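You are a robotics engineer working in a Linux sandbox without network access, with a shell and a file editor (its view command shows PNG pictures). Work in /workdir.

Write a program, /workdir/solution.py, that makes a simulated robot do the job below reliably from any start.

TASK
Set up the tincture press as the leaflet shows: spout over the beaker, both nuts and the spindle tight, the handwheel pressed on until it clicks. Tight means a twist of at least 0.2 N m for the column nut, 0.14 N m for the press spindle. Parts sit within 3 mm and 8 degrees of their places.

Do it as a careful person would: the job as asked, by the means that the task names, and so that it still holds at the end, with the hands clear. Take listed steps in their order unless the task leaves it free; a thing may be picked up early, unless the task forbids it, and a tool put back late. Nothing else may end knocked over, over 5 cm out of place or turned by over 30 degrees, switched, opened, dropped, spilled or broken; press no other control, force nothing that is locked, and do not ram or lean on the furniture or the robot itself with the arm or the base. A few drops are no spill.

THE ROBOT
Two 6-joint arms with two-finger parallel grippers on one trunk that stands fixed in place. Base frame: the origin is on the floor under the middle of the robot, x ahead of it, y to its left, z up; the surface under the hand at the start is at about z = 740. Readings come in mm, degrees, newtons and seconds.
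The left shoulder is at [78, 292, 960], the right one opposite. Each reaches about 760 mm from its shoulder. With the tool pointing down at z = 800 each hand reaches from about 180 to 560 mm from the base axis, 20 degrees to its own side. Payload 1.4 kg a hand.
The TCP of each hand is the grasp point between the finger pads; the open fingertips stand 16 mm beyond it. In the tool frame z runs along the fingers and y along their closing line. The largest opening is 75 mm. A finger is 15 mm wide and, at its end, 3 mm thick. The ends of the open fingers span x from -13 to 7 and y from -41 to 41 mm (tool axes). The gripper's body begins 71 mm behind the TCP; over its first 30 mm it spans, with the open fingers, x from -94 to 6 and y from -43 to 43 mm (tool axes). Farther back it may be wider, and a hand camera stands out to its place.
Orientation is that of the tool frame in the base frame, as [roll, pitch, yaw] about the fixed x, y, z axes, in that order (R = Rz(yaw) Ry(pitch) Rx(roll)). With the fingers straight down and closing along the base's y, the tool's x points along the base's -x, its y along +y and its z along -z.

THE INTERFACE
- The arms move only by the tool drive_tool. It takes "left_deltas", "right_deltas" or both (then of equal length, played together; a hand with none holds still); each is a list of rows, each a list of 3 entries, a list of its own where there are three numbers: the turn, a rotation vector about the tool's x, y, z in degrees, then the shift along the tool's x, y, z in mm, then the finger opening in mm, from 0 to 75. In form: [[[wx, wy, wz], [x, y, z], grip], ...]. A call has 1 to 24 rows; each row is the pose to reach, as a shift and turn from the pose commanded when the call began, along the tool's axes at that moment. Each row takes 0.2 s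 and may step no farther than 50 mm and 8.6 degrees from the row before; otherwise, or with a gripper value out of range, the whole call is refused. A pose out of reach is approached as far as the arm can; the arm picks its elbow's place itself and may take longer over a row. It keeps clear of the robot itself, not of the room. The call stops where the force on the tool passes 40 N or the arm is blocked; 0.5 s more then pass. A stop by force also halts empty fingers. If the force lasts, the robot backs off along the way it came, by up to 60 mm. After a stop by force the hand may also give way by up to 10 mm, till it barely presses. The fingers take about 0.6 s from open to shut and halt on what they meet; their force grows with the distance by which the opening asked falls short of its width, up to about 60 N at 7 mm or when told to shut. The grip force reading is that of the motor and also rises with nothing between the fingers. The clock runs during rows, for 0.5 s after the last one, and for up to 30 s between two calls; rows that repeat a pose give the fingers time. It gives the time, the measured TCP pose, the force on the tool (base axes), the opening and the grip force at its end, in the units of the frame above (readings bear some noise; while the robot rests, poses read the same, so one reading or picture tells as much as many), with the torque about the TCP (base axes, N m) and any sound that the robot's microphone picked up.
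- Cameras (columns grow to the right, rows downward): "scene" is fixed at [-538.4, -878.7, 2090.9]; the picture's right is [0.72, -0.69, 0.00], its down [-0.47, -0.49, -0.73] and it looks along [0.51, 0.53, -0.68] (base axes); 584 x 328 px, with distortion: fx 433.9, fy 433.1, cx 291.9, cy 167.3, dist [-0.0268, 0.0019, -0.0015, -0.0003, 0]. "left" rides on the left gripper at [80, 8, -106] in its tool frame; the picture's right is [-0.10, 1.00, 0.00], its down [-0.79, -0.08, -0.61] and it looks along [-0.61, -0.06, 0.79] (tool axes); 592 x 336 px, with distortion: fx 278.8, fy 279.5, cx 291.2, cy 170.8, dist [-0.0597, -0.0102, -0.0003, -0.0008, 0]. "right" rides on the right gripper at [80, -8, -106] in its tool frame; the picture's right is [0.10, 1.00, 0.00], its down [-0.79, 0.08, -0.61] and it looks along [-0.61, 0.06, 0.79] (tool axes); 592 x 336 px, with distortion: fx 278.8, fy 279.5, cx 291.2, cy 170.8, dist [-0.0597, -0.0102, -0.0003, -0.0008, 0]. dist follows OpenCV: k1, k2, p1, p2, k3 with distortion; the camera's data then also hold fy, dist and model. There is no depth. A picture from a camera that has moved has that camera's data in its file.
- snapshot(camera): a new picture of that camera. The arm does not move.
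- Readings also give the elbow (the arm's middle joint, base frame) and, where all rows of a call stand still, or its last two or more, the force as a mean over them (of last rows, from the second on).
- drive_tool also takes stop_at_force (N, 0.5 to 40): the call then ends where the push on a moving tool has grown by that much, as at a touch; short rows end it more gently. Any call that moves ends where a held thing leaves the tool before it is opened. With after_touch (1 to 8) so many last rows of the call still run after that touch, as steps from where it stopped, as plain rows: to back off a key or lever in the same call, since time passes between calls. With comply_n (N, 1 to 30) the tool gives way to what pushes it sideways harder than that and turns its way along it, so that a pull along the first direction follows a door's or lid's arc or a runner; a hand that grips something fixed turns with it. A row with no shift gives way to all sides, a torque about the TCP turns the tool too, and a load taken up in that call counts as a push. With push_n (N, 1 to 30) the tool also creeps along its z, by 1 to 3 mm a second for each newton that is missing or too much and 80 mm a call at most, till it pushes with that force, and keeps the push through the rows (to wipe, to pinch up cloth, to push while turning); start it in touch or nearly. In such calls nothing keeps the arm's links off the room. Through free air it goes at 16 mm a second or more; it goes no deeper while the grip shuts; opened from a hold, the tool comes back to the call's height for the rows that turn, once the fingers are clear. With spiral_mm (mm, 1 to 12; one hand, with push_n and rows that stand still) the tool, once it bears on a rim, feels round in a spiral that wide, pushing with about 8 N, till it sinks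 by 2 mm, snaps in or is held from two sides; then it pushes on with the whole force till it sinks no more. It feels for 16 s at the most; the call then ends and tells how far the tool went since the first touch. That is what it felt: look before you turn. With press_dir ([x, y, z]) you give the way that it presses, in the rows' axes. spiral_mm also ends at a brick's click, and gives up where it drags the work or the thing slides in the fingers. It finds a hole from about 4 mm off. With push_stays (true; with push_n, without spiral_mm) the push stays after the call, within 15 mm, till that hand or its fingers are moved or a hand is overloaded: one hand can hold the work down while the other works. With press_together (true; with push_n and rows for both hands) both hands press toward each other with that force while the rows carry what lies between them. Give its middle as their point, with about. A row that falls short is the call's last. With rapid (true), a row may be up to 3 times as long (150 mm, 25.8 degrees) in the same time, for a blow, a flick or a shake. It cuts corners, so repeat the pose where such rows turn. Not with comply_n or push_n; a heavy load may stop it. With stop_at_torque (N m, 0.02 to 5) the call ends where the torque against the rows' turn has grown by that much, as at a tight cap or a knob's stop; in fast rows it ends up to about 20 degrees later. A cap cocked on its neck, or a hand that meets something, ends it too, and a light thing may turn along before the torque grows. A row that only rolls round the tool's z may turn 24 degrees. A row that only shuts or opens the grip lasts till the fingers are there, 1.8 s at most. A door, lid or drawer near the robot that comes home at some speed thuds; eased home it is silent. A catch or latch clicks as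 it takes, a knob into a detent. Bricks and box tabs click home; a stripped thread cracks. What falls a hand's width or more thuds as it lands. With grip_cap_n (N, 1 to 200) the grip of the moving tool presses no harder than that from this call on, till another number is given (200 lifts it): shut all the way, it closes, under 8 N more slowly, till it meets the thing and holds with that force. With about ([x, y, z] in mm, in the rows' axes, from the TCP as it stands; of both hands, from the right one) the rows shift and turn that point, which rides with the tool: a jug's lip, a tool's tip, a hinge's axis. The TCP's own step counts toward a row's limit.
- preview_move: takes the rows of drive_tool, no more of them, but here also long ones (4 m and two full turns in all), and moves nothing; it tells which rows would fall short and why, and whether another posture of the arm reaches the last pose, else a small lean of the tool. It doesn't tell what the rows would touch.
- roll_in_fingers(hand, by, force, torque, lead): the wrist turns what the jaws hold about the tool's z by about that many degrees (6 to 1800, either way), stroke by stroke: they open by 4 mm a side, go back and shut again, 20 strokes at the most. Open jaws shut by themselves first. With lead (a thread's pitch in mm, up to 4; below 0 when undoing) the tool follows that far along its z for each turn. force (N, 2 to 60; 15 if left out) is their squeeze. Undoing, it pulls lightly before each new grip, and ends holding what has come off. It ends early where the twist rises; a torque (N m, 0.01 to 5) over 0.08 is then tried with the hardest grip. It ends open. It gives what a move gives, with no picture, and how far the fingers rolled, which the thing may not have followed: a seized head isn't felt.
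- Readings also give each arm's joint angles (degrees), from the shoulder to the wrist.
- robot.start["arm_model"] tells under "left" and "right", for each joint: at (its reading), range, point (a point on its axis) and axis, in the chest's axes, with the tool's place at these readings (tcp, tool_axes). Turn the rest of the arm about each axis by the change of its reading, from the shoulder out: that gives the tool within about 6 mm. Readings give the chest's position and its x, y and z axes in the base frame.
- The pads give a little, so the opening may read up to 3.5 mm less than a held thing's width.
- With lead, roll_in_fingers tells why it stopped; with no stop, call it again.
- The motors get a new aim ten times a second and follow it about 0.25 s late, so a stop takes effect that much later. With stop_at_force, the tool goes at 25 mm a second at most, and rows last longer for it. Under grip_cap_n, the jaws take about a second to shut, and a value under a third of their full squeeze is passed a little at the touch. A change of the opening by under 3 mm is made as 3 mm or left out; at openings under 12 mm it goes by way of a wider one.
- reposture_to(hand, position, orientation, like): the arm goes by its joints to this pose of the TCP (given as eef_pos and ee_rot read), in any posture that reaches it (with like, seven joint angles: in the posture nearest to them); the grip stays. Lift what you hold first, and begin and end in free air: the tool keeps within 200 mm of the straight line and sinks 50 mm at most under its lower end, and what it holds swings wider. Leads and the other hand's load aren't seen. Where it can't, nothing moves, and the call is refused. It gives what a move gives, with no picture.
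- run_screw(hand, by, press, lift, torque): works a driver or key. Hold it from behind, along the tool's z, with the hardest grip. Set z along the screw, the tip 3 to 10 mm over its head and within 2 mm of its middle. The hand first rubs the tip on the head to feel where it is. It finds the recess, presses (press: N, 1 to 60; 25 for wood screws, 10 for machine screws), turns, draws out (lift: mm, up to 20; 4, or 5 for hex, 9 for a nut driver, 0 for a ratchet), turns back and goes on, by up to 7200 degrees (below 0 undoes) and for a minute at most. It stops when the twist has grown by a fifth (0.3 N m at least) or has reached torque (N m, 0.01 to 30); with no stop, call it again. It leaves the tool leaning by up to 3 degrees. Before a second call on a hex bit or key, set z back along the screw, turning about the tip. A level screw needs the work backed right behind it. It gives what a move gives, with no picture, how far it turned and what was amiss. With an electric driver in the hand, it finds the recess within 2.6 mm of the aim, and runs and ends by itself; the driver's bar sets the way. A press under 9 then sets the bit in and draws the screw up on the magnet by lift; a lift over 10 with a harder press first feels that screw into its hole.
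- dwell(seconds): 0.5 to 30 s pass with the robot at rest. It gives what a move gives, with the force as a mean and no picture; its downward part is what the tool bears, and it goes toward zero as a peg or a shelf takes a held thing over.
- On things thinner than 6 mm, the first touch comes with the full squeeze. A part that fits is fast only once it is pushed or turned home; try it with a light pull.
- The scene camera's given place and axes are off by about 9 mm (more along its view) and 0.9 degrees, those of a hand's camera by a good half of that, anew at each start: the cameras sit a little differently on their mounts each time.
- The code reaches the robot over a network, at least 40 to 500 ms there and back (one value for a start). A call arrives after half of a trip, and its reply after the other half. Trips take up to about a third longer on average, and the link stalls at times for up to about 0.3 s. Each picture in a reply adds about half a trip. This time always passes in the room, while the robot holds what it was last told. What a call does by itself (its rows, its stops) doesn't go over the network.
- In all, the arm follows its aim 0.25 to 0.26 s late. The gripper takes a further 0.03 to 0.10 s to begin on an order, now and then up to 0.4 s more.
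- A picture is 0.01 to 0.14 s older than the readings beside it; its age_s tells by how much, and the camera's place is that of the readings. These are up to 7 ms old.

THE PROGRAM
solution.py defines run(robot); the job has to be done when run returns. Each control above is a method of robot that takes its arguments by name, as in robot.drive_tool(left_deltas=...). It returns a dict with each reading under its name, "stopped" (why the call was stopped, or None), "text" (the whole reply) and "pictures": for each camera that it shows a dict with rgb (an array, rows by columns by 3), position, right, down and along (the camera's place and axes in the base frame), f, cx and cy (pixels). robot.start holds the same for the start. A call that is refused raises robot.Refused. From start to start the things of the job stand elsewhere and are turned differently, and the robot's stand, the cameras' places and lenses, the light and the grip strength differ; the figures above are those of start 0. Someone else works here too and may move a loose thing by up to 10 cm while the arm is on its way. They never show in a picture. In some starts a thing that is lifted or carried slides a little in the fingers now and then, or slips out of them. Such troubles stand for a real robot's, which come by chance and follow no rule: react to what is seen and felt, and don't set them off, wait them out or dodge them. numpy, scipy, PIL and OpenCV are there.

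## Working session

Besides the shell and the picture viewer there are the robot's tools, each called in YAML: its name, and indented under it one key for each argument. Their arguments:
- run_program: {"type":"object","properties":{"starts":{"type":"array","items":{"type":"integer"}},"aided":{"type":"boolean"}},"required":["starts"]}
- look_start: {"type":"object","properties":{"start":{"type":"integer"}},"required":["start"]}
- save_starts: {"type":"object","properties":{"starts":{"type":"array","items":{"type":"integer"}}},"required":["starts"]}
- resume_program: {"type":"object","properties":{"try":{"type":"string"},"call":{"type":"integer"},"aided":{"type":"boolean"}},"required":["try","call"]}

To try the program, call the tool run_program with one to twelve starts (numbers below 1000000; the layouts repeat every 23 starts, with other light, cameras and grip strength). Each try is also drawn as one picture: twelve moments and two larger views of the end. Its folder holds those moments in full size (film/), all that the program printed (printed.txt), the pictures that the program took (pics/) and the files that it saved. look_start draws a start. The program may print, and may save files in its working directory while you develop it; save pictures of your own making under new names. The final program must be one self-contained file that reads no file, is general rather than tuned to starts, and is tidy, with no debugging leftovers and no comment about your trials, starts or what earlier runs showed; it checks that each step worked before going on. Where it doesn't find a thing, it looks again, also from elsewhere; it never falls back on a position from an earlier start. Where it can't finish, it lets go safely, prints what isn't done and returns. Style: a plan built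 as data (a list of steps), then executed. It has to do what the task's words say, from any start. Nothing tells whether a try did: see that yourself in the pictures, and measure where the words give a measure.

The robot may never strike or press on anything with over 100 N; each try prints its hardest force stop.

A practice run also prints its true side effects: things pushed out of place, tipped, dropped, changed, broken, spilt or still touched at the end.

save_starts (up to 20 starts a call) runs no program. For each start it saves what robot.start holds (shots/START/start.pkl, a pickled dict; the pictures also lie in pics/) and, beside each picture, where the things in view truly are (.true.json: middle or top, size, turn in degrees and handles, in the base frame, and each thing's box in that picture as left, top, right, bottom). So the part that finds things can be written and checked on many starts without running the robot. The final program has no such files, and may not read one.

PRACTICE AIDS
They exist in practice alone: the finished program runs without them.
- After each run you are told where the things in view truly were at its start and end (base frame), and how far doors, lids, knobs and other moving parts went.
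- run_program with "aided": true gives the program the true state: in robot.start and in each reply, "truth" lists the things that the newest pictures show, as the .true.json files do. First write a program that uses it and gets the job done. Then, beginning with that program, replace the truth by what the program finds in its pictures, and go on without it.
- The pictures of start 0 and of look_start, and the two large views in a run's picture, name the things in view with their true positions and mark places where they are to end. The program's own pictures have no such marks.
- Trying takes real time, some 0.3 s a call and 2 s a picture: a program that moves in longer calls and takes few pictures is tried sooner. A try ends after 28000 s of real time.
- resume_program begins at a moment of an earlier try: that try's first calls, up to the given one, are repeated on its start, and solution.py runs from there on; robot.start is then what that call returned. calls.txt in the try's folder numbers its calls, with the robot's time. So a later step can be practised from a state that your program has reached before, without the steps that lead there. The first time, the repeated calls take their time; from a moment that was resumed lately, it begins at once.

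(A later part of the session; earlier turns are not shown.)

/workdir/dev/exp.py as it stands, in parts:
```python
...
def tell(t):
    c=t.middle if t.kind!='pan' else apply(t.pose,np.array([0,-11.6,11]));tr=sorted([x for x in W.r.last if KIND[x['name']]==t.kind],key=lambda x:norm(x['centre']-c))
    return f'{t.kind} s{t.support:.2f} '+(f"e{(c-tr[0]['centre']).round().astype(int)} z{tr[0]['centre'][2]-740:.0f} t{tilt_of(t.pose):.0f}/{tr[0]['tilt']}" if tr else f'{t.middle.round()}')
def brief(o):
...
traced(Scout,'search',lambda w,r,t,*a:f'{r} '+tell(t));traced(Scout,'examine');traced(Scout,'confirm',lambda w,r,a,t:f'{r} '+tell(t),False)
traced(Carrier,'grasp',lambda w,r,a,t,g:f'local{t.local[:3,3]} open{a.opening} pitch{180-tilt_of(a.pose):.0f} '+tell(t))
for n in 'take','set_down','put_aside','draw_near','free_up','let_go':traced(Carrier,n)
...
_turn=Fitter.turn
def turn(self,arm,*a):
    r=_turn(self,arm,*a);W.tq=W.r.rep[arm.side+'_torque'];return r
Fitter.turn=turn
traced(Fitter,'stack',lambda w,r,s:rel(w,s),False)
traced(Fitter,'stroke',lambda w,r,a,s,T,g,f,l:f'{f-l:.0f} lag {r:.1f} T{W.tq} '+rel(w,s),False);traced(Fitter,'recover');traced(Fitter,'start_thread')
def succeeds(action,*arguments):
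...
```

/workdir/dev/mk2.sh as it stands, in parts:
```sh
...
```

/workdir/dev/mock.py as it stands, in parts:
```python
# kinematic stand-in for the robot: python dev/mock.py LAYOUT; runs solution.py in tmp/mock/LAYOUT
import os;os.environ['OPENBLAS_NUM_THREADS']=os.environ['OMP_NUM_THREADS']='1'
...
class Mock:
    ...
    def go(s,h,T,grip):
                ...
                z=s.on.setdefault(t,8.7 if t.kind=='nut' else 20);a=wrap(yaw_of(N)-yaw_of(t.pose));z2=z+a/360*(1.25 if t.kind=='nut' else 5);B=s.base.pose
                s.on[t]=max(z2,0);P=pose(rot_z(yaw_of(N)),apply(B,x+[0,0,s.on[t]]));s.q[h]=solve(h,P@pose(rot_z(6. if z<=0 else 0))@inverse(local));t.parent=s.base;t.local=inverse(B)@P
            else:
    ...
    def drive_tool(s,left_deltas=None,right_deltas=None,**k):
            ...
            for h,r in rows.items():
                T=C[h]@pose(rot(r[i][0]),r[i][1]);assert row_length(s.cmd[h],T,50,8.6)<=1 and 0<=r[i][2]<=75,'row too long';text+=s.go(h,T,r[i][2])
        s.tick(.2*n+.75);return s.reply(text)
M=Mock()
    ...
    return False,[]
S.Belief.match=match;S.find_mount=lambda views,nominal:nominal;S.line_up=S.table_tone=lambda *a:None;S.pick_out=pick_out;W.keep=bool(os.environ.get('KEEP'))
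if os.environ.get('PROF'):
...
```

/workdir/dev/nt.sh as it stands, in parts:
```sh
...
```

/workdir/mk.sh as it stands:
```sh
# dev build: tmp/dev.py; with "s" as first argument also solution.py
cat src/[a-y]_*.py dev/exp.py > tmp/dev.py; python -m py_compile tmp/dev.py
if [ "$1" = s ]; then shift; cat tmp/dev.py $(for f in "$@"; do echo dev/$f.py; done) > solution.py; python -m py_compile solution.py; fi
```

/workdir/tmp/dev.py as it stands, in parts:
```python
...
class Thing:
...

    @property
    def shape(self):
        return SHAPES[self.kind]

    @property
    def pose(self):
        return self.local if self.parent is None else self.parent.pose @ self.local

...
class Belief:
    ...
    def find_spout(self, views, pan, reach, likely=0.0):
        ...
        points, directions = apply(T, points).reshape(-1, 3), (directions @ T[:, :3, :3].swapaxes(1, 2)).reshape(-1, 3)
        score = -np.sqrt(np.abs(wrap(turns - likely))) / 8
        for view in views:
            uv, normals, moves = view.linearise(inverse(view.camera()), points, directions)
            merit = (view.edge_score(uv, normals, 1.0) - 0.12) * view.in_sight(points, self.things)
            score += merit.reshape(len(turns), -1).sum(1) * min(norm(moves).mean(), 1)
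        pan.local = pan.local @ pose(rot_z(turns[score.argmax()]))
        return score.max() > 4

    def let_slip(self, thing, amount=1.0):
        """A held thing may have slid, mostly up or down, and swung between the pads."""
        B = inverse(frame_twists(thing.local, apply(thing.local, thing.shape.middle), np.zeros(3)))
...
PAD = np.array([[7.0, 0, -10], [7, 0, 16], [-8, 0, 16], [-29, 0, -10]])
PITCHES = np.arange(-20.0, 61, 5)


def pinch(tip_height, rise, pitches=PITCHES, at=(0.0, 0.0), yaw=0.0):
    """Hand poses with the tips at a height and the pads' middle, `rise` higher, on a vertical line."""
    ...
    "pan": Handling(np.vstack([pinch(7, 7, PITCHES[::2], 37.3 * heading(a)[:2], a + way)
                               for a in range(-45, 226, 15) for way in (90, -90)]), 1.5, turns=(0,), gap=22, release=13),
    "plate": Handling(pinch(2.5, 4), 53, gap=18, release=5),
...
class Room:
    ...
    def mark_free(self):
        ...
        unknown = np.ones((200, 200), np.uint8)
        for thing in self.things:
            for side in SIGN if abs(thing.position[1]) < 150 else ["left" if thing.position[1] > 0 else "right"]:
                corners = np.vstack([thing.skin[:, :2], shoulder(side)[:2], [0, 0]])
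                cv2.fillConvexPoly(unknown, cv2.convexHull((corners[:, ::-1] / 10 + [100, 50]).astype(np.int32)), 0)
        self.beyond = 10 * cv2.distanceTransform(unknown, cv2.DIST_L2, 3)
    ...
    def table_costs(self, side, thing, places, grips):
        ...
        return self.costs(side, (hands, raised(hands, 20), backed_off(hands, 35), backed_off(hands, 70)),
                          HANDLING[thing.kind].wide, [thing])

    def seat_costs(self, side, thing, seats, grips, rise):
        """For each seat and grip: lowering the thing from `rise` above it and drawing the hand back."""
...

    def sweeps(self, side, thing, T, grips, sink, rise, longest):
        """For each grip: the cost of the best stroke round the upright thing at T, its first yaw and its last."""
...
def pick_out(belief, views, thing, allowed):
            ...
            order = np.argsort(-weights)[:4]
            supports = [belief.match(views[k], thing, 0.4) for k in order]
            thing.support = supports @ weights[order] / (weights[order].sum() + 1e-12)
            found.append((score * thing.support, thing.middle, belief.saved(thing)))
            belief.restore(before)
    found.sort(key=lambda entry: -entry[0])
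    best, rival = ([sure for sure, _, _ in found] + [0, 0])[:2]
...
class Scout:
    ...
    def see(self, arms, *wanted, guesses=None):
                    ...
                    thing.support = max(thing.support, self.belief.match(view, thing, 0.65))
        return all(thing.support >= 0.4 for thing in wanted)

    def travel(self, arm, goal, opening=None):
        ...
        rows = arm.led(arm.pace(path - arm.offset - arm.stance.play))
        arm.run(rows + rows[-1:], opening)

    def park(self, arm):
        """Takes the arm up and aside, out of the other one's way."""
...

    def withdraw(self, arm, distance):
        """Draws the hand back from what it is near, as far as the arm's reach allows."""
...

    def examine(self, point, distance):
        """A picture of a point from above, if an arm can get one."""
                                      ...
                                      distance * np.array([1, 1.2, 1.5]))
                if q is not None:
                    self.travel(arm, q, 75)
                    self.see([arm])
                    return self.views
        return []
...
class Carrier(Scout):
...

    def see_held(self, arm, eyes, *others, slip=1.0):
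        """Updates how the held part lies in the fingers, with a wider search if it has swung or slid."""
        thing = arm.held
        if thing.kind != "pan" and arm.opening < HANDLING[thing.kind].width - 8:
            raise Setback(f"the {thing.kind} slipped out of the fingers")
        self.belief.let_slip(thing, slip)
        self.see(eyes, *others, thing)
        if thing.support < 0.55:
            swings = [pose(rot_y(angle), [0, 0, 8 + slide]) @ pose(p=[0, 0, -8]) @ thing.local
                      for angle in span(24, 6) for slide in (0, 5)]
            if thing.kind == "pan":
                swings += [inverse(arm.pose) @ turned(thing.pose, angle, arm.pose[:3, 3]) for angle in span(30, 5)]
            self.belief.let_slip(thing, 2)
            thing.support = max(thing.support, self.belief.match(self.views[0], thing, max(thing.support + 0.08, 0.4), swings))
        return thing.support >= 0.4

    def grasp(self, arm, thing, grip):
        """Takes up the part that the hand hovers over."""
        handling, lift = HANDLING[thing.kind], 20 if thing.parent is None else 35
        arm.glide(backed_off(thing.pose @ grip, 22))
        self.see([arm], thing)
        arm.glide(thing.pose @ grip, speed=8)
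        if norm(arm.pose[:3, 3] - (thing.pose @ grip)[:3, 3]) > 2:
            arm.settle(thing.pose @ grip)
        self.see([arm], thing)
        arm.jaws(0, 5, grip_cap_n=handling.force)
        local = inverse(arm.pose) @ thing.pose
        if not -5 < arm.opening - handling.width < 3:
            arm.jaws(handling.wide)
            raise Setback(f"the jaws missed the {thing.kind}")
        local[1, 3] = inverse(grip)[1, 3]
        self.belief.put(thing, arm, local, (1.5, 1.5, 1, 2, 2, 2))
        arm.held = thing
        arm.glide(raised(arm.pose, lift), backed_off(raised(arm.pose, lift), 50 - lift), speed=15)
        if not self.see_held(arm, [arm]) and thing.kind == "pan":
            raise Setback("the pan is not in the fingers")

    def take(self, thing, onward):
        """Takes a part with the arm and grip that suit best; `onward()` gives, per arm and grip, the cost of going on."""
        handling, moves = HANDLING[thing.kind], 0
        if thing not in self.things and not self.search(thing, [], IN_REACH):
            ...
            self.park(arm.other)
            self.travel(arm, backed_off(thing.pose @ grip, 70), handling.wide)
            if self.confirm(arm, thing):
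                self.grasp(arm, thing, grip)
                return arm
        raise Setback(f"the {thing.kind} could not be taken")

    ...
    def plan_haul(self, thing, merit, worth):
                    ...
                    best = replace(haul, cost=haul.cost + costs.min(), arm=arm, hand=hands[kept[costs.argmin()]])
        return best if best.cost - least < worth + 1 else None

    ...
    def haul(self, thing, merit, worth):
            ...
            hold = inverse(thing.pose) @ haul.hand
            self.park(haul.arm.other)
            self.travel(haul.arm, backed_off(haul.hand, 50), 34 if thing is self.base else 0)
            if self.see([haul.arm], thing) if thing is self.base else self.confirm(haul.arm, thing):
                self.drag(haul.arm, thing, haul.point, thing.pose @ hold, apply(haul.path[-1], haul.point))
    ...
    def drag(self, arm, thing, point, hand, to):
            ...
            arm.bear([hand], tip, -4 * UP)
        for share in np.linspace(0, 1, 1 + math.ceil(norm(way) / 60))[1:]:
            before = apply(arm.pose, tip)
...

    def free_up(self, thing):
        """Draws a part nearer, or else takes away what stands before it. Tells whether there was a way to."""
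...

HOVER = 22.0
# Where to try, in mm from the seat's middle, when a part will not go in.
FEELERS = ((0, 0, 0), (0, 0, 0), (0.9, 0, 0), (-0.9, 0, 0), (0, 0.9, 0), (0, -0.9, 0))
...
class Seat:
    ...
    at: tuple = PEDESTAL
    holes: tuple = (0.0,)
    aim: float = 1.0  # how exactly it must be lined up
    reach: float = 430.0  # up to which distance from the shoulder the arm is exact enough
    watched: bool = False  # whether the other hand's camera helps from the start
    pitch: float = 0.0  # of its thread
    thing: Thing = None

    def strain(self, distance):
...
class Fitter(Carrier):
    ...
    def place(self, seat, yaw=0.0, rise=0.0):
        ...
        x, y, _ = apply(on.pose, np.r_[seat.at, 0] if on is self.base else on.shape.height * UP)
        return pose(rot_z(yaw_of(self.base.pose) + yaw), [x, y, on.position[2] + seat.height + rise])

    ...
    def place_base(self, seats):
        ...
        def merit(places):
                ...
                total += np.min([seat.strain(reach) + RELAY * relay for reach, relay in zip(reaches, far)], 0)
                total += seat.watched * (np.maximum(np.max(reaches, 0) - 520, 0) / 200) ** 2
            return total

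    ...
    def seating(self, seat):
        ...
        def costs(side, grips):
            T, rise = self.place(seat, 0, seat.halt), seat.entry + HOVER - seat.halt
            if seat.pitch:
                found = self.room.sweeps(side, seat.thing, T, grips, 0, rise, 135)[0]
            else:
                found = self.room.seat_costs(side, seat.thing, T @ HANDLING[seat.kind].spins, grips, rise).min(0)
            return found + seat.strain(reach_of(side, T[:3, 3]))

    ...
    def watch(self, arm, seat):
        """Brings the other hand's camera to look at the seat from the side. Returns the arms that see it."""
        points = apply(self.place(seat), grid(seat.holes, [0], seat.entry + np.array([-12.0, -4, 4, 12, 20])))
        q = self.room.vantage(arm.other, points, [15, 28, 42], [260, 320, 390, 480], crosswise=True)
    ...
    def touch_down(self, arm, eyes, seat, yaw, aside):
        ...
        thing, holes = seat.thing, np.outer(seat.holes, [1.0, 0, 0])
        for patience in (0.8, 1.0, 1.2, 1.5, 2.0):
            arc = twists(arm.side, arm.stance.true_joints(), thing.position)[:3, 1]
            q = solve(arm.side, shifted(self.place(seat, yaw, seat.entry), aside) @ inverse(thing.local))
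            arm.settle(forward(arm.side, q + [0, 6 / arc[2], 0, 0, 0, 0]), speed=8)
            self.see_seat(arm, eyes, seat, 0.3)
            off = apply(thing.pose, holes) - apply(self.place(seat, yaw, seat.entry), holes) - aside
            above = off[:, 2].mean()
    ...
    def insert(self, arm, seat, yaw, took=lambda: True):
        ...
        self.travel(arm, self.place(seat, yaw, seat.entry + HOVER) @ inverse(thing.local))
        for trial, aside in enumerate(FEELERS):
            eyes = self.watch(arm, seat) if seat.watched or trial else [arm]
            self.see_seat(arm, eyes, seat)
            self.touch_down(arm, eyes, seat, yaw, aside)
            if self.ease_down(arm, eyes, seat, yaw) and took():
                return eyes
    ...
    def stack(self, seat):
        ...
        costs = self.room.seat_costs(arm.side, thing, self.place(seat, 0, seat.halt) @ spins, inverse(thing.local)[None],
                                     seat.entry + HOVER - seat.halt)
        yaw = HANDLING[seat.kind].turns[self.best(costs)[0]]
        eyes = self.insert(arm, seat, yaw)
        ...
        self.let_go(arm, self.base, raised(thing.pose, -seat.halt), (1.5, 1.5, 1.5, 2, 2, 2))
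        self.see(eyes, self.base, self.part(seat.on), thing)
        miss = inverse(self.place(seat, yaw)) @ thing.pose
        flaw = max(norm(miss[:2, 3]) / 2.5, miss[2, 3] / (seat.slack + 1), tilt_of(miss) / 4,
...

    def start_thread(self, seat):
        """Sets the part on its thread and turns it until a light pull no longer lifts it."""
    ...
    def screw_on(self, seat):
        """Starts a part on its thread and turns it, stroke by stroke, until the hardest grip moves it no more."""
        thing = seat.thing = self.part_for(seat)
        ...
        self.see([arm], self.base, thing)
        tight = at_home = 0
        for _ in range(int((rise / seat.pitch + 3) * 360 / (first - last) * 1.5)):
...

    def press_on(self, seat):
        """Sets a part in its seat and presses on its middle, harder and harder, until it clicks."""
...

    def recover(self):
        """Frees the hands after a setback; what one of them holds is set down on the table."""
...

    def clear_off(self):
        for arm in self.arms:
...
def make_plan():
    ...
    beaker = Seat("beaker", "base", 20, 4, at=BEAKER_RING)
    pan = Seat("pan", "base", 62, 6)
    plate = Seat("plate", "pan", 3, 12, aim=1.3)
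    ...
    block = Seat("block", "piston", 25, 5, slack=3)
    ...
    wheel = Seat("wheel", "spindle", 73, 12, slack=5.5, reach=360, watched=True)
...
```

```bash
cd /workdir/tmp; cat > e3.py <<'EOF'
from ed import *
# --- belief
sub('d_','''        pan.local = pan.local @ pose(rot_z(turns[score.argmax()]))
        return score.max() > 4
''','''        pan.local = pan.local @ pose(rot_z(turns[score.argmax()]))
        turn, block = np.r_[np.radians(np.cross(UP, pan.shape.middle)), UP], self.block(pan)
        self.P[block, block] += 2 * np.outer(turn, turn)
        return score.max()
''')
# --- finding
sub('g_','''            supports = [belief.match(views[k], thing, 0.4) for k in order]
''','''            supports = [belief.match(views[k], thing, 0.4) for k in order]
            if thing.kind == "pan":
                belief.find_spout([views[k] for k in order], thing, 180, bearing(facing) - yaw_of(thing.pose))
                supports = [belief.match(views[k], thing, 0.4) for k in order]
''')
# --- scout
sub('h_','''        return all(thing.support >= 0.4 for thing in wanted)
''','''        if wanted and wanted[-1].kind == "pan" and wanted[-1].support >= 0.4:
            self.belief.find_spout(self.views, wanted[-1], 25)
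        return all(thing.support >= 0.4 for thing in wanted)
''')
sub('h_','arm.run(rows + rows[-1:], opening)','arm.run(rows + rows[-1:], opening, free=True)')
cut('h_','    def park(self, arm):','    def withdraw','''    def park(self, arm, facing=None):
        """Takes the arm up and aside, out of the other one's way; if asked, with its camera towards a point."""
        angles = SIGN[arm.side] * np.array([20.0, 45, 70, 0])
        places = shoulder(arm.side) + 200 * heading(angles) + 70 * UP
        yaws = angles if facing is None else np.clip(bearing(facing - places), angles - 80, angles + 80)
        q = solve(arm.side, hand_pose(places, yaws, 10))
        q = q[np.minimum(self.room.margins(arm, q, 75), 30).argmax()]
        if norm(q - arm.joints) > 15:
            self.travel(arm, q)

    def reaches(self, arm, q, opening):
        """Takes the arm to a posture that it can do without. Tells whether it got there."""
        try:
            if q is not None and norm(q - arm.joints) > 5:
                self.travel(arm, q, opening)
        except Stop:
            raise
        except Setback:
            return False
        return q is not None

''')
sub('h_','''                if q is not None:
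                    self.travel(arm, q, 75)
                    self.see([arm])
''','''                if self.reaches(arm, q, 75):
                    self.see([arm])
''')
# --- planning
sub('f_','''1.5, turns=(0,), gap=22, release=13),''','''3.5, turns=(0,), release=11),''')
sub('f_','''    @property
    def wide(self):
        return min(75, self.width + self.gap)
''','''    def fits(self, opening):
        """Whether jaws that have shut to this opening can be holding the part."""
        return max(self.width - 5.5, 1.5) < opening < self.width + 3.5

    def coming(self, thing):
        """The opening with which the jaws come to the part; on the press they have less room."""
        return self.loose if isinstance(thing.parent, Thing) else min(75, self.width + self.gap)
''')
sub('f_','HANDLING[thing.kind].wide, [thing])','HANDLING[thing.kind].coming(thing), [thing])')
cut('f_','    def seat_costs(','    def sweeps(','''    def seat_costs(self, side, thing, seats, grips, entry):
        """For each seat and grip: lowering the thing, in view from `entry` above it, and drawing the hand back."""
        hands = seats[:, None] @ grips
        costs = self.costs(side, (hands, raised(hands, entry + HOVER), backed_off(hands, 15), backed_off(hands, 30)),
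                           HANDLING[thing.kind].loose, [thing])
        eyes = apply(raised(hands, entry + 4), CAMERA * [1, SIGN[side], 1]).reshape(-1, 3)
        hidden = self.hidden(eyes, np.tile(raised(seats[0], entry + 4)[:3, 3], (len(eyes), 1)), thing)
        return costs + 1.5 * hidden.reshape(costs.shape) + ((180 - tilt_of(hands)) / 70) ** 2

    def hidden(self, eyes, points, but=None):
        """Which of the points a thing hides from the eyes."""
        frames = [(thing.shape, inverse(thing.pose)) for thing in self.things if thing is not but]
        return np.any([shape.hides(apply(T, eyes), apply(T, points)) for shape, T in frames], 0)

''')
sub('f_','''                for thing in self.things:
                    to_local = inverse(thing.pose)
                    hidden |= thing.shape.hides(apply(to_local, eyes[k]), apply(to_local, points + 16 * rays[:, 0]))
''','''                hidden |= self.hidden(eyes[k], points + 16 * rays[:, 0])
''')
sub('f_','''PITCHES = np.arange(-20.0, 61, 5)
''','''PITCHES = np.arange(-20.0, 61, 5)
CAMERA = np.array([80.0, 8, -106])
HOVER = 22.0
''')
sub('j_','HOVER = 22.0\n','')
# --- carrier
cut('i_','    def see_held(','    def take(','''    def see_held(self, arm, eyes, *others, slip=1.0):
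        """Updates how the held part lies in the fingers, with a wider search if it has swung or slid."""
        thing = arm.held
        if not HANDLING[thing.kind].fits(arm.opening):
            raise Setback(f"the {thing.kind} slipped in the fingers")
        self.belief.let_slip(thing, slip)
        self.see(eyes, *others, thing)
        if thing.support < 0.5:
            swings = [pose(rot_y(angle), [0, 0, 8 + slide]) @ pose(p=[0, 0, -8]) @ thing.local
                      for angle in span(24, 6) for slide in (0, 5)]
            self.belief.let_slip(thing, 2)
            if any(self.belief.match(view, thing, 0.6, swings) >= 0.6 for view in self.views):
                return True
        return thing.support >= 0.4

    def grasp(self, arm, thing, grip):
        """Takes up the part that the hand hovers over. Tells whether it was still there."""
        handling, lift = HANDLING[thing.kind], 20 if thing.parent is None else 35
        arm.glide(backed_off(thing.pose @ grip, 22))
        self.see([arm], thing)
        if thing.support < 0.25:
            self.withdraw(arm, 48)
            return False
        arm.glide(thing.pose @ grip, speed=8)
        if norm(arm.pose[:3, 3] - (thing.pose @ grip)[:3, 3]) > 2:
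            arm.settle(thing.pose @ grip)
        self.see([arm], thing)
        if norm(arm.pose[:3, 3] - (thing.pose @ grip)[:3, 3]) > 4.5:
            raise Setback(f"the hand did not get to the {thing.kind}")
        arm.jaws(0, 5, grip_cap_n=handling.force)
        local = inverse(arm.pose) @ thing.pose
        if not handling.fits(arm.opening):
            arm.jaws(handling.coming(thing))
            raise Setback(f"the jaws missed the {thing.kind}")
        local[1, 3] = inverse(grip)[1, 3]
        self.belief.put(thing, arm, local, (1.5, 1.5, 1, 2, 2, 2))
        arm.held = thing
        arm.glide(raised(arm.pose, lift), backed_off(raised(arm.pose, lift), 50 - lift), speed=15)
        self.see_held(arm, [arm])
        return True

''')
sub('i_','''70), handling.wide)
            if self.confirm(arm, thing):
                self.grasp(arm, thing, grip)
                return arm
''','''70), handling.coming(thing))
            if self.confirm(arm, thing) and self.grasp(arm, thing, grip):
                return arm
''')
sub('i_','''        return best if best.cost - least < worth + 1 else None''','''        return best if best.cost < least + worth + 1 else None''')
sub('i_','''            self.park(haul.arm.other)
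            self.travel(haul.arm, backed_off(haul.hand, 50), 34 if thing is self.base else 0)
''','''            self.park(haul.arm.other, haul.path[len(haul.path) // 2][:3, 3])
            self.travel(haul.arm, backed_off(haul.hand, 50), 34 if thing is self.base else 0)
''')
cut('i_','        for share in np.linspace(0, 1, 1 + math.ceil(norm(way) / 60))[1:]:','    def free_up','''        eyes, going = [arm.other, arm] if thing is self.base else [arm], True
        for share in np.linspace(0, 1, 1 + math.ceil(norm(way) / 45))[1:]:
            before = apply(arm.pose, tip)
            try:
                arm.bear([shifted(hand, share * way)], tip, force, speed=8)
            except Stop:
                going = False
            T = drawn(thing.shape, thing.pose, point, (apply(arm.pose, tip) - before) * [1, 1, 0])
            self.belief.put(thing, None, T, doubt_on_table(thing.kind, 5))
            self.belief.loosen(arm.stance, PLAY)
            guesses = [turned(T, angle, apply(T, point)) for angle in span(24, 6)]
            if not (self.see(eyes, thing, guesses=guesses) and going):
                break
        arm.relax()
        if thing is self.base:
            arm.jaws(34)
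        self.withdraw(arm, 45)
        self.belief.loosen(thing, doubt_on_table(thing.kind, 3))
        if not self.see(eyes, thing) or thing.support < 0.55:
            self.search(thing, self.views, norm(CELLS - thing.middle[:2]) < 130)

''')
# --- fitter
sub('j_','''    holes: tuple = (0.0,)
''','''    marks: tuple = ((0.0, 0.0, 0.0),)  # the points of the part that are lined up
''')
sub('j_','''    watched: bool = False  # whether the other hand's camera helps from the start
''','')
sub('j_','''                total += seat.watched * (np.maximum(np.max(reaches, 0) - 520, 0) / 200) ** 2
''','''                total += (np.maximum(np.max(reaches, 0) - seat.reach - 150, 0) / 200) ** 2
''')
sub('j_','''            T, rise = self.place(seat, 0, seat.halt), seat.entry + HOVER - seat.halt
            if seat.pitch:
                found = self.room.sweeps(side, seat.thing, T, grips, 0, rise, 135)[0]
            else:
                found = self.room.seat_costs(side, seat.thing, T @ HANDLING[seat.kind].spins, grips, rise).min(0)
''','''            T, entry = self.place(seat, 0, seat.halt), seat.entry - seat.halt
            if seat.pitch:
                found = self.room.sweeps(side, seat.thing, T, grips, 0, entry + HOVER, 135)[0]
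            else:
                found = self.room.seat_costs(side, seat.thing, T @ HANDLING[seat.kind].spins, grips, entry).min(0)
''')
cut('j_','        points = apply(self.place(seat), grid(seat.holes','        for patience in','''        points = apply(self.place(seat, 0, seat.entry + np.array([-12.0, -4, 4, 12, 20])), np.array(seat.marks))
        q = self.room.vantage(arm.other, points.reshape(-1, 3), [15, 28, 42], [260, 320, 390, 480], crosswise=True)
        return [arm, arm.other] if self.reaches(arm.other, q, 0) else [arm]

    def see_seat(self, arm, eyes, seat, slip=1.0):
        return self.see_held(arm, eyes, self.base, self.part(seat.on), slip=slip)

    def touch_down(self, arm, eyes, seat, yaw, aside):
        """Lines the part up just over its seat, then lowers it by the shoulder alone, while friction holds the rest."""
        thing, marks = seat.thing, np.array(seat.marks)
''')
sub('j_','''            arm.settle(forward(arm.side, q + [0, 6 / arc[2], 0, 0, 0, 0]), speed=8)
''','''            if self.room.clearances(arm.side, q[None], arm.opening)[0, 2:].min() < -4:
                raise Setback(f"the {seat.kind} has turned too far in the fingers")
            arm.settle(forward(arm.side, q + [0, 6 / arc[2], 0, 0, 0, 0]), speed=8)
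''')
sub('j_','off = apply(thing.pose, holes) - apply(self.place(seat, yaw, seat.entry), holes) - aside','off = apply(thing.pose, marks) - apply(self.place(seat, yaw, seat.entry), marks) - aside')
sub('j_','''            eyes = self.watch(arm, seat) if seat.watched or trial else [arm]
            self.see_seat(arm, eyes, seat)
''','''            eyes = self.watch(arm, seat)
            if not self.see_seat(arm, eyes, seat):
                raise Setback(f"the {seat.kind} does not show in the fingers")
''')
sub('j_','for trial, aside in enumerate(FEELERS):','for aside in FEELERS:')
sub('j_','''        return pose(rot_z(yaw_of(self.base.pose) + yaw), [x, y, on.position[2] + seat.height + rise])''',
'''        return raised(pose(rot_z(yaw_of(self.base.pose) + yaw), [x, y, on.position[2] + seat.height]), rise)''')
sub('j_','''                                     seat.entry + HOVER - seat.halt)
        yaw = HANDLING''','''                                     seat.entry - seat.halt)
        yaw = HANDLING''')
sub('j_','''        self.see(eyes, self.base, self.part(seat.on), thing)
        miss''','''        seated = inverse(self.base.pose) @ self.place(seat, yaw_of(thing.local))
        self.see(eyes[::-1], self.base, self.part(seat.on), thing, guesses=[thing.local, seated])
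        miss''')
cut('j_','    def turn(self','    def start_thread','''    def turn(self, arm, T, grip, first, last, force, **options):
        """Swings the hand round a part at T to the last of two yaws, bearing down. Returns the yaw that it gets to."""
        def yaw():
            middle = (first + last) / 2
            return middle + wrap(yaw_of(inverse(T) @ arm.pose @ inverse(grip)) - middle)

        hands = T @ pose(rot_z(np.linspace(yaw(), last, 17)[1:])) @ grip
        with contextlib.suppress(Stop):
            arm.bear(list(hands), apply(inverse(grip), grip[2, 3] * UP), -force * UP, speed=35, **options)
        return yaw()

''')
cut('j_','        tight = at_home = 0','    def press_on','''        stalled, at_home = False, 0.0
        for _ in range(int((rise / seat.pitch + 3) * 360 / (first - last) * 1.5)):
            T = self.place(seat, 0, max(self.rise(seat), 0))
            if norm(arm.pose[:3, 3] - (T @ pose(rot_z(first)) @ grip)[:3, 3]) > 2.5:
                arm.settle(T @ pose(rot_z(first)) @ grip, speed=10)
            angle = first - self.stroke(arm, seat, T, grip, first, last)
            self.settle_in(seat, max(self.rise(seat) - seat.pitch * angle / 360, 0))
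            self.turn(arm, self.place(seat, 0, self.rise(seat)), grip, last, first, 0)
            self.see([arm], self.base, thing)
            at_home += angle * (self.rise(seat) < seat.slack / 2)
            if (stalled and angle < 25) or at_home > 360 * (1 + seat.slack / seat.pitch):
                return self.withdraw(arm, 30)
            stalled = angle < first - last - 8 and self.rise(seat) < 2 * seat.slack
        raise Setback(f"the {seat.kind} did not come tight")

    def stroke(self, arm, seat, T, grip, first, last):
        """Grips, turns until the twist is enough, and lets go. Returns the yaw that the hand gets to."""
        handling, near = HANDLING[seat.kind], self.rise(seat) < seat.slack + seat.pitch / 2
        arm.jaws(0, 3, grip_cap_n=handling.force)
        if not handling.fits(arm.opening):
            gone = arm.opening < handling.width / 2
            arm.jaws(handling.loose)
            if gone:
                self.mislay(arm, seat.thing)
            raise Setback(f"the jaws missed the {seat.kind}")
        yaw = self.turn(arm, T, grip, first, last, 2, turn=3 if near else 8, stop_at_torque=seat.twist * (2 - near))
        arm.run([arm.joints - arm.sag] * 4, [0, 0, handling.loose, handling.loose])
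        return yaw

''')
sub('j_','"""Starts a part on its thread and turns it, stroke by stroke, until the hardest grip moves it no more."""','"""Starts a part on its thread and turns it, stroke by stroke, until the twist stops two strokes running."""')
sub('j_','''    pitch: float = 0.0  # of its thread
''','''    pitch: float = 0.0  # of its thread
    twist: float = 0.0  # N m that it is tightened to
''')
cut('j_','    def recover(self):','    def clear_off','''    def mislay(self, arm, thing):
        """Draws the hand back and looks for a part that is not where it was taken to be."""
        arm.held = None
        self.belief.put(thing, None, lying(thing.kind, *thing.middle[:2]), doubt_on_table(thing.kind, 10))
        self.withdraw(arm, 45)
        self.search(thing, [], norm(CELLS - thing.middle[:2]) < 200)

    def recover(self):
        """Frees the hands after a setback; what one of them holds is set down on the table."""
        for arm in self.arms:
            thing = arm.held
            arm.relax()
            if thing is None:
                if self.room.margins(arm, arm.stance.true_joints()[None], arm.opening)[0] < 15:
                    arm.jaws(min(75, arm.opening + 12), 3)
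                    self.withdraw(arm, 45)
            elif arm.opening < max(HANDLING[thing.kind].width - 20, 1.5):
                self.mislay(arm, thing)
            else:
                if slack(solve(arm.side, raised(arm.pose, 30))) > 0:
                    arm.glide(raised(arm.pose, 30), speed=6)
                self.set_down(arm, *self.room.stops(thing))

''')
sub('i_','''        if not HANDLING[thing.kind].fits(arm.opening):
            raise Setback(f"the {thing.kind} slipped in the fingers")
''','''        if arm.empty:
            raise Setback(f"the {thing.kind} slipped out of the fingers")
''')
sub('j_','elif arm.opening < max(HANDLING[thing.kind].width - 20, 1.5):','elif arm.empty:')
sub('e_','''    @property
    def sag(self):''','''    @property
    def empty(self):
        """Whether the jaws have closed on nothing where the held part should be."""
        return self.opening < max(HANDLING[self.held.kind].width - 10, 1.5)

    @property
    def sag(self):''')
sub('k_','Seat("pan", "base", 62, 6)','Seat("pan", "base", 62, 6, marks=((0, 0, 0), (0, -45, 0)), aim=1.4)')
sub('k_','holes=(-72, 72), reach=380, watched=True)','marks=((-72, 0, 0), (72, 0, 0)), reach=380)')
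sub('k_','reach=390, watched=True, pitch=1.25) for at in COLUMNS]','reach=390, pitch=1.25, twist=0.3)\n            for at in COLUMNS]')
sub('k_','reach=340, watched=True, pitch=5)','reach=340, pitch=5, twist=0.22)')
sub('k_','reach=360, watched=True)','reach=360)')
# --- dev
sub('dev/exp.py','''def turn(self,arm,*a):
    r=_turn(self,arm,*a);''','''def turn(self,arm,*a,**k):
    r=_turn(self,arm,*a,**k);''')
sub('dev/exp.py',"f'{f-l:.0f} lag {r:.1f} T{W.tq} '","f'{f-r:.0f}/{f-l:.0f} T{W.tq} '")
sub('dev/exp.py',"lambda w,r,a,t,g:f'local","lambda w,r,a,t,g:f'{r} local")
sub('dev/exp.py',"""t{tilt_of(t.pose):.0f}/{tr[0]['tilt']}" if tr""","""t{tilt_of(t.pose):.0f}/{tr[0]['tilt']}"+(f" y{wrap(yaw_of(t.pose)-tr[0]['yaw']):.0f}" if t.kind in('pan','base') else '') if tr""")
sub('dev/mock.py',"S.Belief.match=match;","S.Belief.match=match;S.Belief.find_spout=lambda *a:9.;")
sub('dev/mock.py',"s.q[h]=solve(h,P@pose(rot_z(6. if z<=0 else 0))@inverse(local));","s.tight=z<=0 and a<-1;s.q[h]=solve(h,P@inverse(local));")
sub('dev/mock.py',"text+=s.go(h,T,r[i][2])\n","""s.tight=False;text+=s.go(h,T,r[i][2])
                if s.tight and k.get('stop_at_torque'):s.cmd[h]=forward(h,s.q[h]);s.tick(.2*i+.75);return dict(s.reply(text),stopped='torque')
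""")
EOF
python e3.py; cd ..; sh mk.sh; grep -n "wide\|watched\|holes" src/*.py | cut -c1-140
```

```text
src/d_belief.py:115:        root = np.linalg.cholesky(M @ self.P @ M.T + np.diag([0.3, 0.3, 0.3, 0.01, 0.01, 0.01]))
src/g_finding.py:112:    roots = [np.linalg.cholesky(offset_prior(arm.side)) for arm in arms]
src/i_carrier.py:38:        """Updates how the held part lies in the fingers, with a wider search if it has swung or slid."""
```

```bash
cd /workdir/tmp; cat > e4.py <<'EOF'
from ed import *
sub('i_','''        if not self.see(eyes, thing) or thing.support < 0.55:
            self.search''','''        self.see(eyes, thing)
        if thing is self.base:
            self.belief.loosen(thing, doubt_on_table(thing.kind, 7))
            self.examine(thing.middle, 380, thing)
        if thing.support < 0.55:
            self.search''')
sub('h_','def examine(self, point, distance):','def examine(self, point, distance, *wanted):')
sub('h_','''                    self.see([arm])
                    return self.views''','''                    self.see([arm], *wanted)
                    return self.views''')
EOF
python e4.py; cat > t12.py <<'EOF'
import sys;sys.path.insert(0,'/workdir/dev')
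from ld import *
import re
for run in sys.argv[1:]:
    ns=[int(l.split()[0]) for l in open(f'/workdir/runs/{run}/notes.txt') if ' see ' in l and re.search(r'pan s[^a-z]*(e\[[^]]*\] z\d+ t[\d/]+)?$',l.strip())]
    out=[]
    for n in ns[::max(1,len(ns)//14)]:
        w=state(run,n);pan=w.part('pan');tr=[t for t in w.truth if t['name']=='drip pan']
        if not tr:continue
        y=tr[0]['yaw'];e0=wrap(yaw_of(pan.pose)-y);L=pan.local
        s=w.belief.find_spout(w.views,pan,25);e1=wrap(yaw_of(pan.pose)-y);pan.local=L
        s2=w.belief.find_spout(w.views,pan,180,90);e2=wrap(yaw_of(pan.pose)-y)
        out.append(f"{n}{'H' if isinstance(pan.parent,Arm) else 'T' if pan.parent is None else 'B'}{len(w.views)}:{e0:.0f}>{e1:.0f}({s:.0f}),{e2:.0f}")
    print(run,' '.join(out))
EOF
python t12.py 018_start0 018_start1 018_start2 018_start3 018_start5 018_start7 018_start11 018_start14 018_start18 018_start20
```

```text
018_start0 50T1:-3>-3(0),4 53T1:-2>-2(0),-108 56H1:-3>-3(0),20 58H1:-3>-3(0),38 60H1:-2>-2(0),98 62H1:-3>-3(0),47 64H1:-2>-2(0),55 66H1:-3>-3(0),42 68H1:-3>-3(0),42 70H1:-3>-3(0),31 72H1:-3>-3(0),47 74H1:-3>-3(0),45 78B1:-3>9(2),83
018_start1 60T1:-0>-0(14),-0 85H2:1>-0(29),-0 119H2:-0>-1(21),-1 153H2:0>-1(23),-1 188H2:-1>-2(20),-2 228H1:0>1(11),1 255H2:-1>-2(11),-2 288H2:-1>-2(12),-108 321H2:-1>-3(11),-3 354H2:-1>-2(13),-2 391H1:-3>-2(14),-2 420H2:-4>-3(22),-3 453H2:-0>-2(18),-1 487H2:0>-1(15),-1 520H2:0>-2(14),-2
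018_start2 
018_start3 561T1:-1>-1(0),-0 564T1:-1>-1(0),27 567H1:-4>-4(0),-115 569H1:-5>-5(0),67 571H1:-5>-5(0),91 573H1:-4>-4(0),54 575H1:-4>-4(0),95 577H1:-5>-5(0),97 579H1:-5>-5(0),94 581H1:-5>-5(0),90 585B1:-5>-15(-0),82
018_start5 
018_start7 72T1:12>-0(16),-0 75T1:12>-0(19),-0 78H1:12>0(16),0 80H1:13>0(14),0 85T1:12>-0(14),-0 93T1:1>-1(4),-1 96T1:1>-1(5),-1 99H1:11>-2(12),-2 101H1:11>-2(7),-2 103H1:11>-2(7),-18 105H1:11>-1(11),-1 107H1:11>-2(10),-2 109H1:11>-14(12),-15 113B1:11>-3(11),-3
018_start11 190T1:-2>-3(14),-3 193T1:-2>-3(18),-3 196H1:-9>-5(13),-5 198H1:-8>-8(12),-8 203T1:-4>-1(14),-0 207T1:-13>-1(3),-1 210T1:-12>-0(5),-0 224T1:-111>-111(0),-2 227T1:-111>-111(0),-1 237T1:-104>-104(0),-3 240T1:-104>-104(0),0 254T1:161>161(-0),2 257T1:161>159(-0),1 273T1:149>146(-0),0 276T1:149>146(-0),-2
018_start14 109T1:0>0(0),13 115H1:4>4(0),18 120H1:3>3(0),90 124H1:4>4(0),102 128H1:3>3(0),102 132H1:3>3(0),91 139H2:5>-13(7),-13 145H2:4>-15(8),-15 151H2:4>-12(7),-12 157H2:5>-3(4),-3 169B1:4>9(3),9 174B1:4>-10(2),-66 179H1:7>-1(6),-1 183H1:8>-1(6),-1 187H1:8>-1(6),-1 191H1:8>-1(6),-1 197B1:8>-0(6),-0
018_start18 98T1:-3>-2(10),-2 101T1:-3>-2(11),-2 123T1:153>154(-0),-0 126T1:153>153(0),-2 138T1:-4>-3(11),-3 141T1:-4>-4(12),-4 155T1:-10>-1(9),-1 158T1:-10>-1(6),-1
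018_start20 614T1:0>0(13),0 617T1:0>0(15),0 620H1:-1>-3(2),75 624H1:41>29(-5),133 629T1:43>54(-4),-146 670T1:0>0(16),0 673T1:0>0(16),0 676H1:0>-3(3),76 680H1:43>19(-3),-146 685T1:44>56(-5),-156 694T1:1>1(16),1 697T1:1>1(17),1 700H1:-0>-1(2),77 704H1:43>18(-4),-44 709T1:44>59(-5),-83 720T1:-1>-0(18),-0 723T1:-1>-0(17),-0 726H1:-2>-3(1),89 730H1:73>76(4),-159 735T1:73>86(-4),2
```

```bash
cd /workdir; cat > tmp/t13.py <<'EOF'
import sys;sys.path.insert(0,'/workdir/dev')
from ld import *
ims=[]
for a in sys.argv[1:]:
    r,n=a.split(':');w=state('018_start'+r,int(n));pan=w.part('pan');w.belief.find_spout(w.views,pan,25)
    ims+=[crop(v,w.things,pan.middle,(90,60),2) for v in w.views]
tile(ims,3)
EOF
python tmp/t13.py 14:139 7:109 20:617 20:620 20:624; sh dev/nt.sh 018 20 612 632 all
```

```text
612 see l
612 search pan (.) .
612 > search True pan s0.80 e[1 4 0] z11 t0/0
612 > confirm True pan s0.80 e[1 4 0] z11 t0/0
612 grasp L pan [-22 -31 24]p30
614 see l pan s0.78 e[1 5 0] z11 t0/0
617 see l pan s0.75 e[1 5 0] z11 t0/0
620 see l pan s0.10 e[-7 3 56] z11 t1/0
620 SETBACK the pan is not in the fingers ['stack', 'fetch', 'take', 'grasp']
620 recover
622 set_down L  .
624 see l pan s0.15 e[-98 9 41] z11 t1/0
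626 let_go L - [468 337 740]p180 .
629 see l pan s0.01 e[-103 12 0] z11 t0/0
630 take pan .
632 see l
632 search pan (.) .
632 > search True pan s0.75 e[10 4 0] z11 t0/0
632 > confirm False pan s0.75 e[10 4 0] z11 t0/0
```

View /workdir/tmp/a.png

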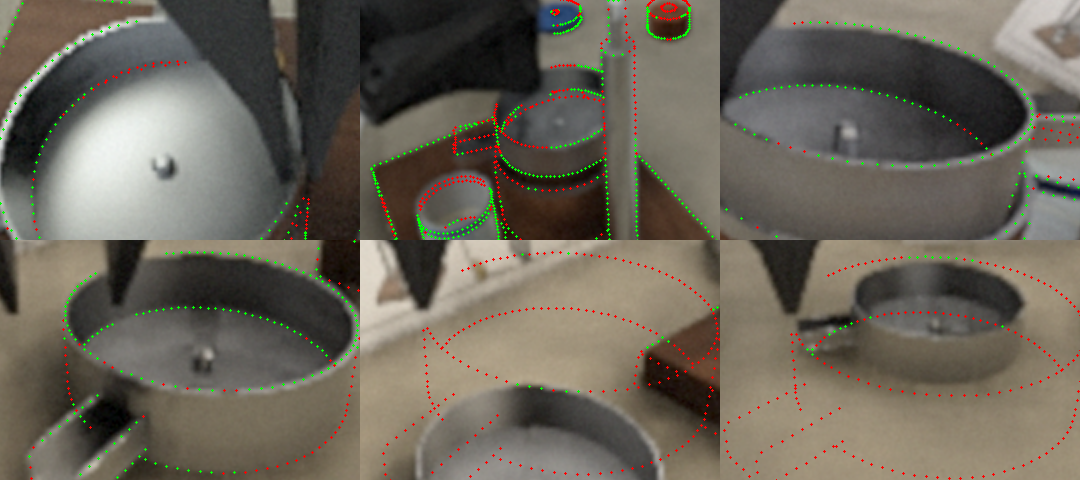

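```bash
cd /workdir; cat > tmp/t14.py <<'EOF'
import sys;sys.path.insert(0,'/workdir/dev')
from ld import *
ims=[]
for a in sys.argv[1:]:
    r,n,k=a.split(':');w=state('018_start'+r,int(n));pan=w.part('pan');v=w.views[int(k)];y=[t for t in w.truth if t['name']=='drip pan'][0]['yaw']
    pan.local=pan.local@pose(rot_z(wrap(y-1.5-yaw_of(pan.pose))));at=apply(pan.pose,np.array([0,-48.,9]))
    ims+=[crop(v,[],at,(32,24),5),crop(v,w.things,at,(32,24),5)]
tile(ims,4)
EOF
python tmp/t14.py 14:139:1 14:157:1 1:85:1 1:288:1 7:109:0 14:183:0
```

```text
(no output)
```

View /workdir/tmp/a.png

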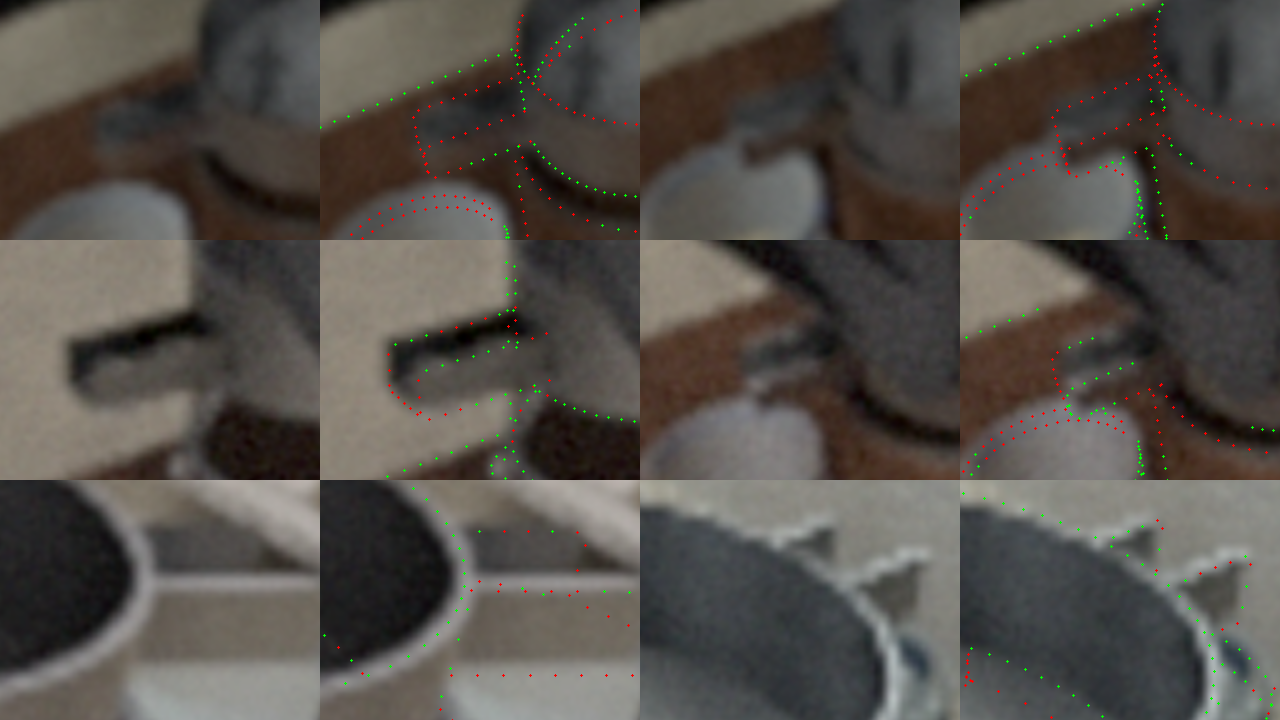

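```bash
cd /workdir/tmp; cat > e5.py <<'EOF'
from ed import *
sub('d_','''        score = -np.sqrt(np.abs(wrap(turns - likely))) / 8
''','''        score = -4 * np.tanh(np.abs(wrap(turns - likely)) / 15) - np.abs(wrap(turns - likely)) / 200
''')
sub('d_','min(norm(moves).mean(), 1)','min(norm(moves).mean(), 1.5) ** 2')
sub('f_','''for a in range(-45, 226, 15) for way in (90, -90)]), 3.5, turns=(0,), release=11),''',
'''for a in range(-45, 226, 15) for way in (90, -90) if heading(a + way)[1] > -0.3]),
                    3.5, turns=(0,), release=11),''')
EOF
python e5.py; python t12.py 018_start7 018_start11 018_start14 018_start1; cd ..; N=1 K=4 sh dev/mk2.sh 0 1 2 3
```

```text
018_start7 72T1:12>-0(34),-0 75T1:12>-0(41),-0 78H1:12>0(34),0 80H1:13>0(30),0 85T1:12>-0(29),-0 93T1:1>-1(7),-1 96T1:1>-1(11),-1 99H1:11>-2(24),-2 101H1:11>-2(15),-2 103H1:11>-2(13),-18 105H1:11>-1(22),-1 107H1:11>-2(21),-2 109H1:11>-14(24),-15 113B1:11>-3(18),-3
018_start11 190T1:-2>-3(31),-3 193T1:-2>-3(41),-3 196H1:-9>-5(30),-5 198H1:-8>-8(27),-8 203T1:-4>-1(31),-0 207T1:-13>-1(3),-1 210T1:-12>-0(8),-0 224T1:-111>-111(0),-2 227T1:-111>-111(0),-1 237T1:-104>-104(0),-3 240T1:-104>-104(0),0 254T1:161>161(-0),2 257T1:161>159(-1),1 273T1:149>147(-1),0 276T1:149>147(-1),-2
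018_start14 109T1:0>0(0),13 115H1:4>4(0),18 120H1:3>3(0),90 124H1:4>4(0),102 128H1:3>3(0),102 132H1:3>3(0),91 139H2:5>-13(2),114 145H2:4>-15(3),99 151H2:4>-12(2),-12 157H2:5>3(1),105 169B1:4>4(2),97 174B1:4>4(3),-66 179H1:7>-1(10),-1 183H1:8>-1(10),-1 187H1:8>-1(9),-1 191H1:8>-1(8),-1 197B1:8>-0(7),-0
018_start1 60T1:-0>-0(32),-0 85H2:1>-0(50),-0 119H2:-0>-1(43),-1 153H2:0>-1(41),-1 188H2:-1>-2(40),-2 228H1:0>1(25),1 255H2:-1>-2(25),-2 288H2:-1>-2(25),-108 321H2:-1>-2(25),-2 354H2:-1>-2(27),-2 391H1:-3>-2(31),-2 420H2:-4>-3(39),-3 453H2:-0>-1(35),-1 487H2:0>-1(28),-1 520H2:0>-1(28),-1
L0 t 1864 calls 845 pics 287 cpu 174 not home: [] 
 312  608  MOCK touch base place_base -1.5
L1 t 1680 calls 811 pics 285 cpu 106 not home: [] 
  53  109  MOCK touch base place_base -6.3
 106  199    MOCK touch base pan -2.6
L2 t 1790 calls 833 pics 297 cpu 133 not home: [] 
 141  286   MOCK touch base basket -2.3
L3 t 1274 calls 630 pics 242 cpu 119 not home: ['nut', 'spindle', 'wheel'] no snap
 569 1145 SETBACK the nut does not show in the fingers ['screw_on', 'start_thread', 'insert']
 593 1190 SETBACK the nut does not show in the fingers ['screw_on', 'start_thread', 'insert']
 618 1243 SETBACK the nut does not show in the fingers ['screw_on', 'start_thread', 'insert']
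 629 1271 FAILED 12 nut
```

```bash
cd /workdir; cat > dev/mt.sh <<'EOF'
# usage: mt.sh L FROM TO [all]; mock notes between two call numbers
awk -v a=$2 -v b=$3 '$1>=a && $1<=b' tmp/mock/$1/notes.txt | { if [ -z "$4" ]; then grep -v " see \|  search \|> search\|let_go"; else cat; fi; } | sed 's/^ *\([0-9]*\) *[0-9]* /\1 /;s/  */ /g;s/\[ /[/g;s/\.\]/]/g;s/\. / /g' | cut -c1-${C:-150}
EOF
sh dev/mt.sh 3 520 560 all | tail -22; sh dev/mt.sh 1 20 108 | grep -v "confirm\|grasp [LR]"
```

```text
537 > search True nut s0.80 e[0 0 0] z7 t0/0
537 > confirm True nut s0.80 e[0 0 0] z7 t0/0
537 grasp R nut [4 -3 20]p20
539 see r nut s0.80 e[0 0 0] z7 t0/0
542 see r nut s0.80 e[0 0 0] z7 t0/0
545 see r nut s0.80 e[0 0 0] z63 t1/1
545 > grasp True local[2.3 -0 20.9] open27.5 pitch21 nut s0.80 e[0 0 0] z63 t1/1
545 insert R nut 300.0 .
547 see r base s0.80 e[0 0 0] z102 t0/0 y-0 nut s0.00 e[0 0 0] z235 t1/1
547 SETBACK the nut does not show in the fingers ['screw_on', 'start_thread', 'insert']
547 recover
550 set_down R  .
552 see r nut s0.80 e[0 0 0] z37 t1/1
554 let_go R - [409 -260 740]p180 .
557 see r nut s0.80 e[0 0 0] z7 t0/0
557 start_thread nut
557 take nut .
559 see r
559 search nut (.) .
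559 > search True nut s0.80 e[0 0 0] z7 t0/0
559 > confirm True nut s0.80 e[0 0 0] z7 t0/0
559 grasp R nut [5 -1 20]p20
28 > grasp True local[-3.5 36.7 23 ] open2.25 pitch1 pan s0.80 e[0 0 0] z68 t1/1 y-0
28 set_down L  .
35 > plan_haul haul c3.0 L pt[72 22 110] pitch60 to[412 94] way[]
38 drag L base [72 22 110] [519 -23 829]p60 [382.2 24.6 850 ]
53 MOCK touch base place_base -6.3
57 examine [392.7 97.7 842.5] 380 base
60 > drag base s0.80 e[0 0 0] z102 t0/0 y-0 at[393 98 842] yaw-136
60 > plan_haul -
60 DONE 1 place_base
60 STEP 2 stand the beaker in the brass ring
60 take beaker .
70 > grasp True local[12.4 0 33.6] open40.0 pitch30 beaker s0.80 e[0 0 0] z72 t0/0
70 insert L beaker 142.5
83 > touch_down rel[0 -0 0] tilt0.0 yaw143 beaker s0.80 e[0 0 0] z40 t0/0
86 > ease_down True rel[0 -0 0] tilt0.0 yaw143 beaker s0.80 e[0 0 0] z40 t0/0 lag[-0 0.7 0.5 1.5 0.2 -0.2]
86 > insert reach346 pitch30
91 > stack rel[0 -0 0] tilt0.0 yaw143 beaker s0.80 e[0 0 0] z40 t0/0
91 DONE 2 beaker
91 STEP 3 set the drip pan in the steel ring, its spout over the beaker
91 take pan .
102 > grasp True local[-3.5 36.7 23 ] open2.25 pitch1 pan s0.80 e[0 0 0] z67 t1/1 y0
102 insert L pan 0
106 MOCK touch base pan -2.6
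```

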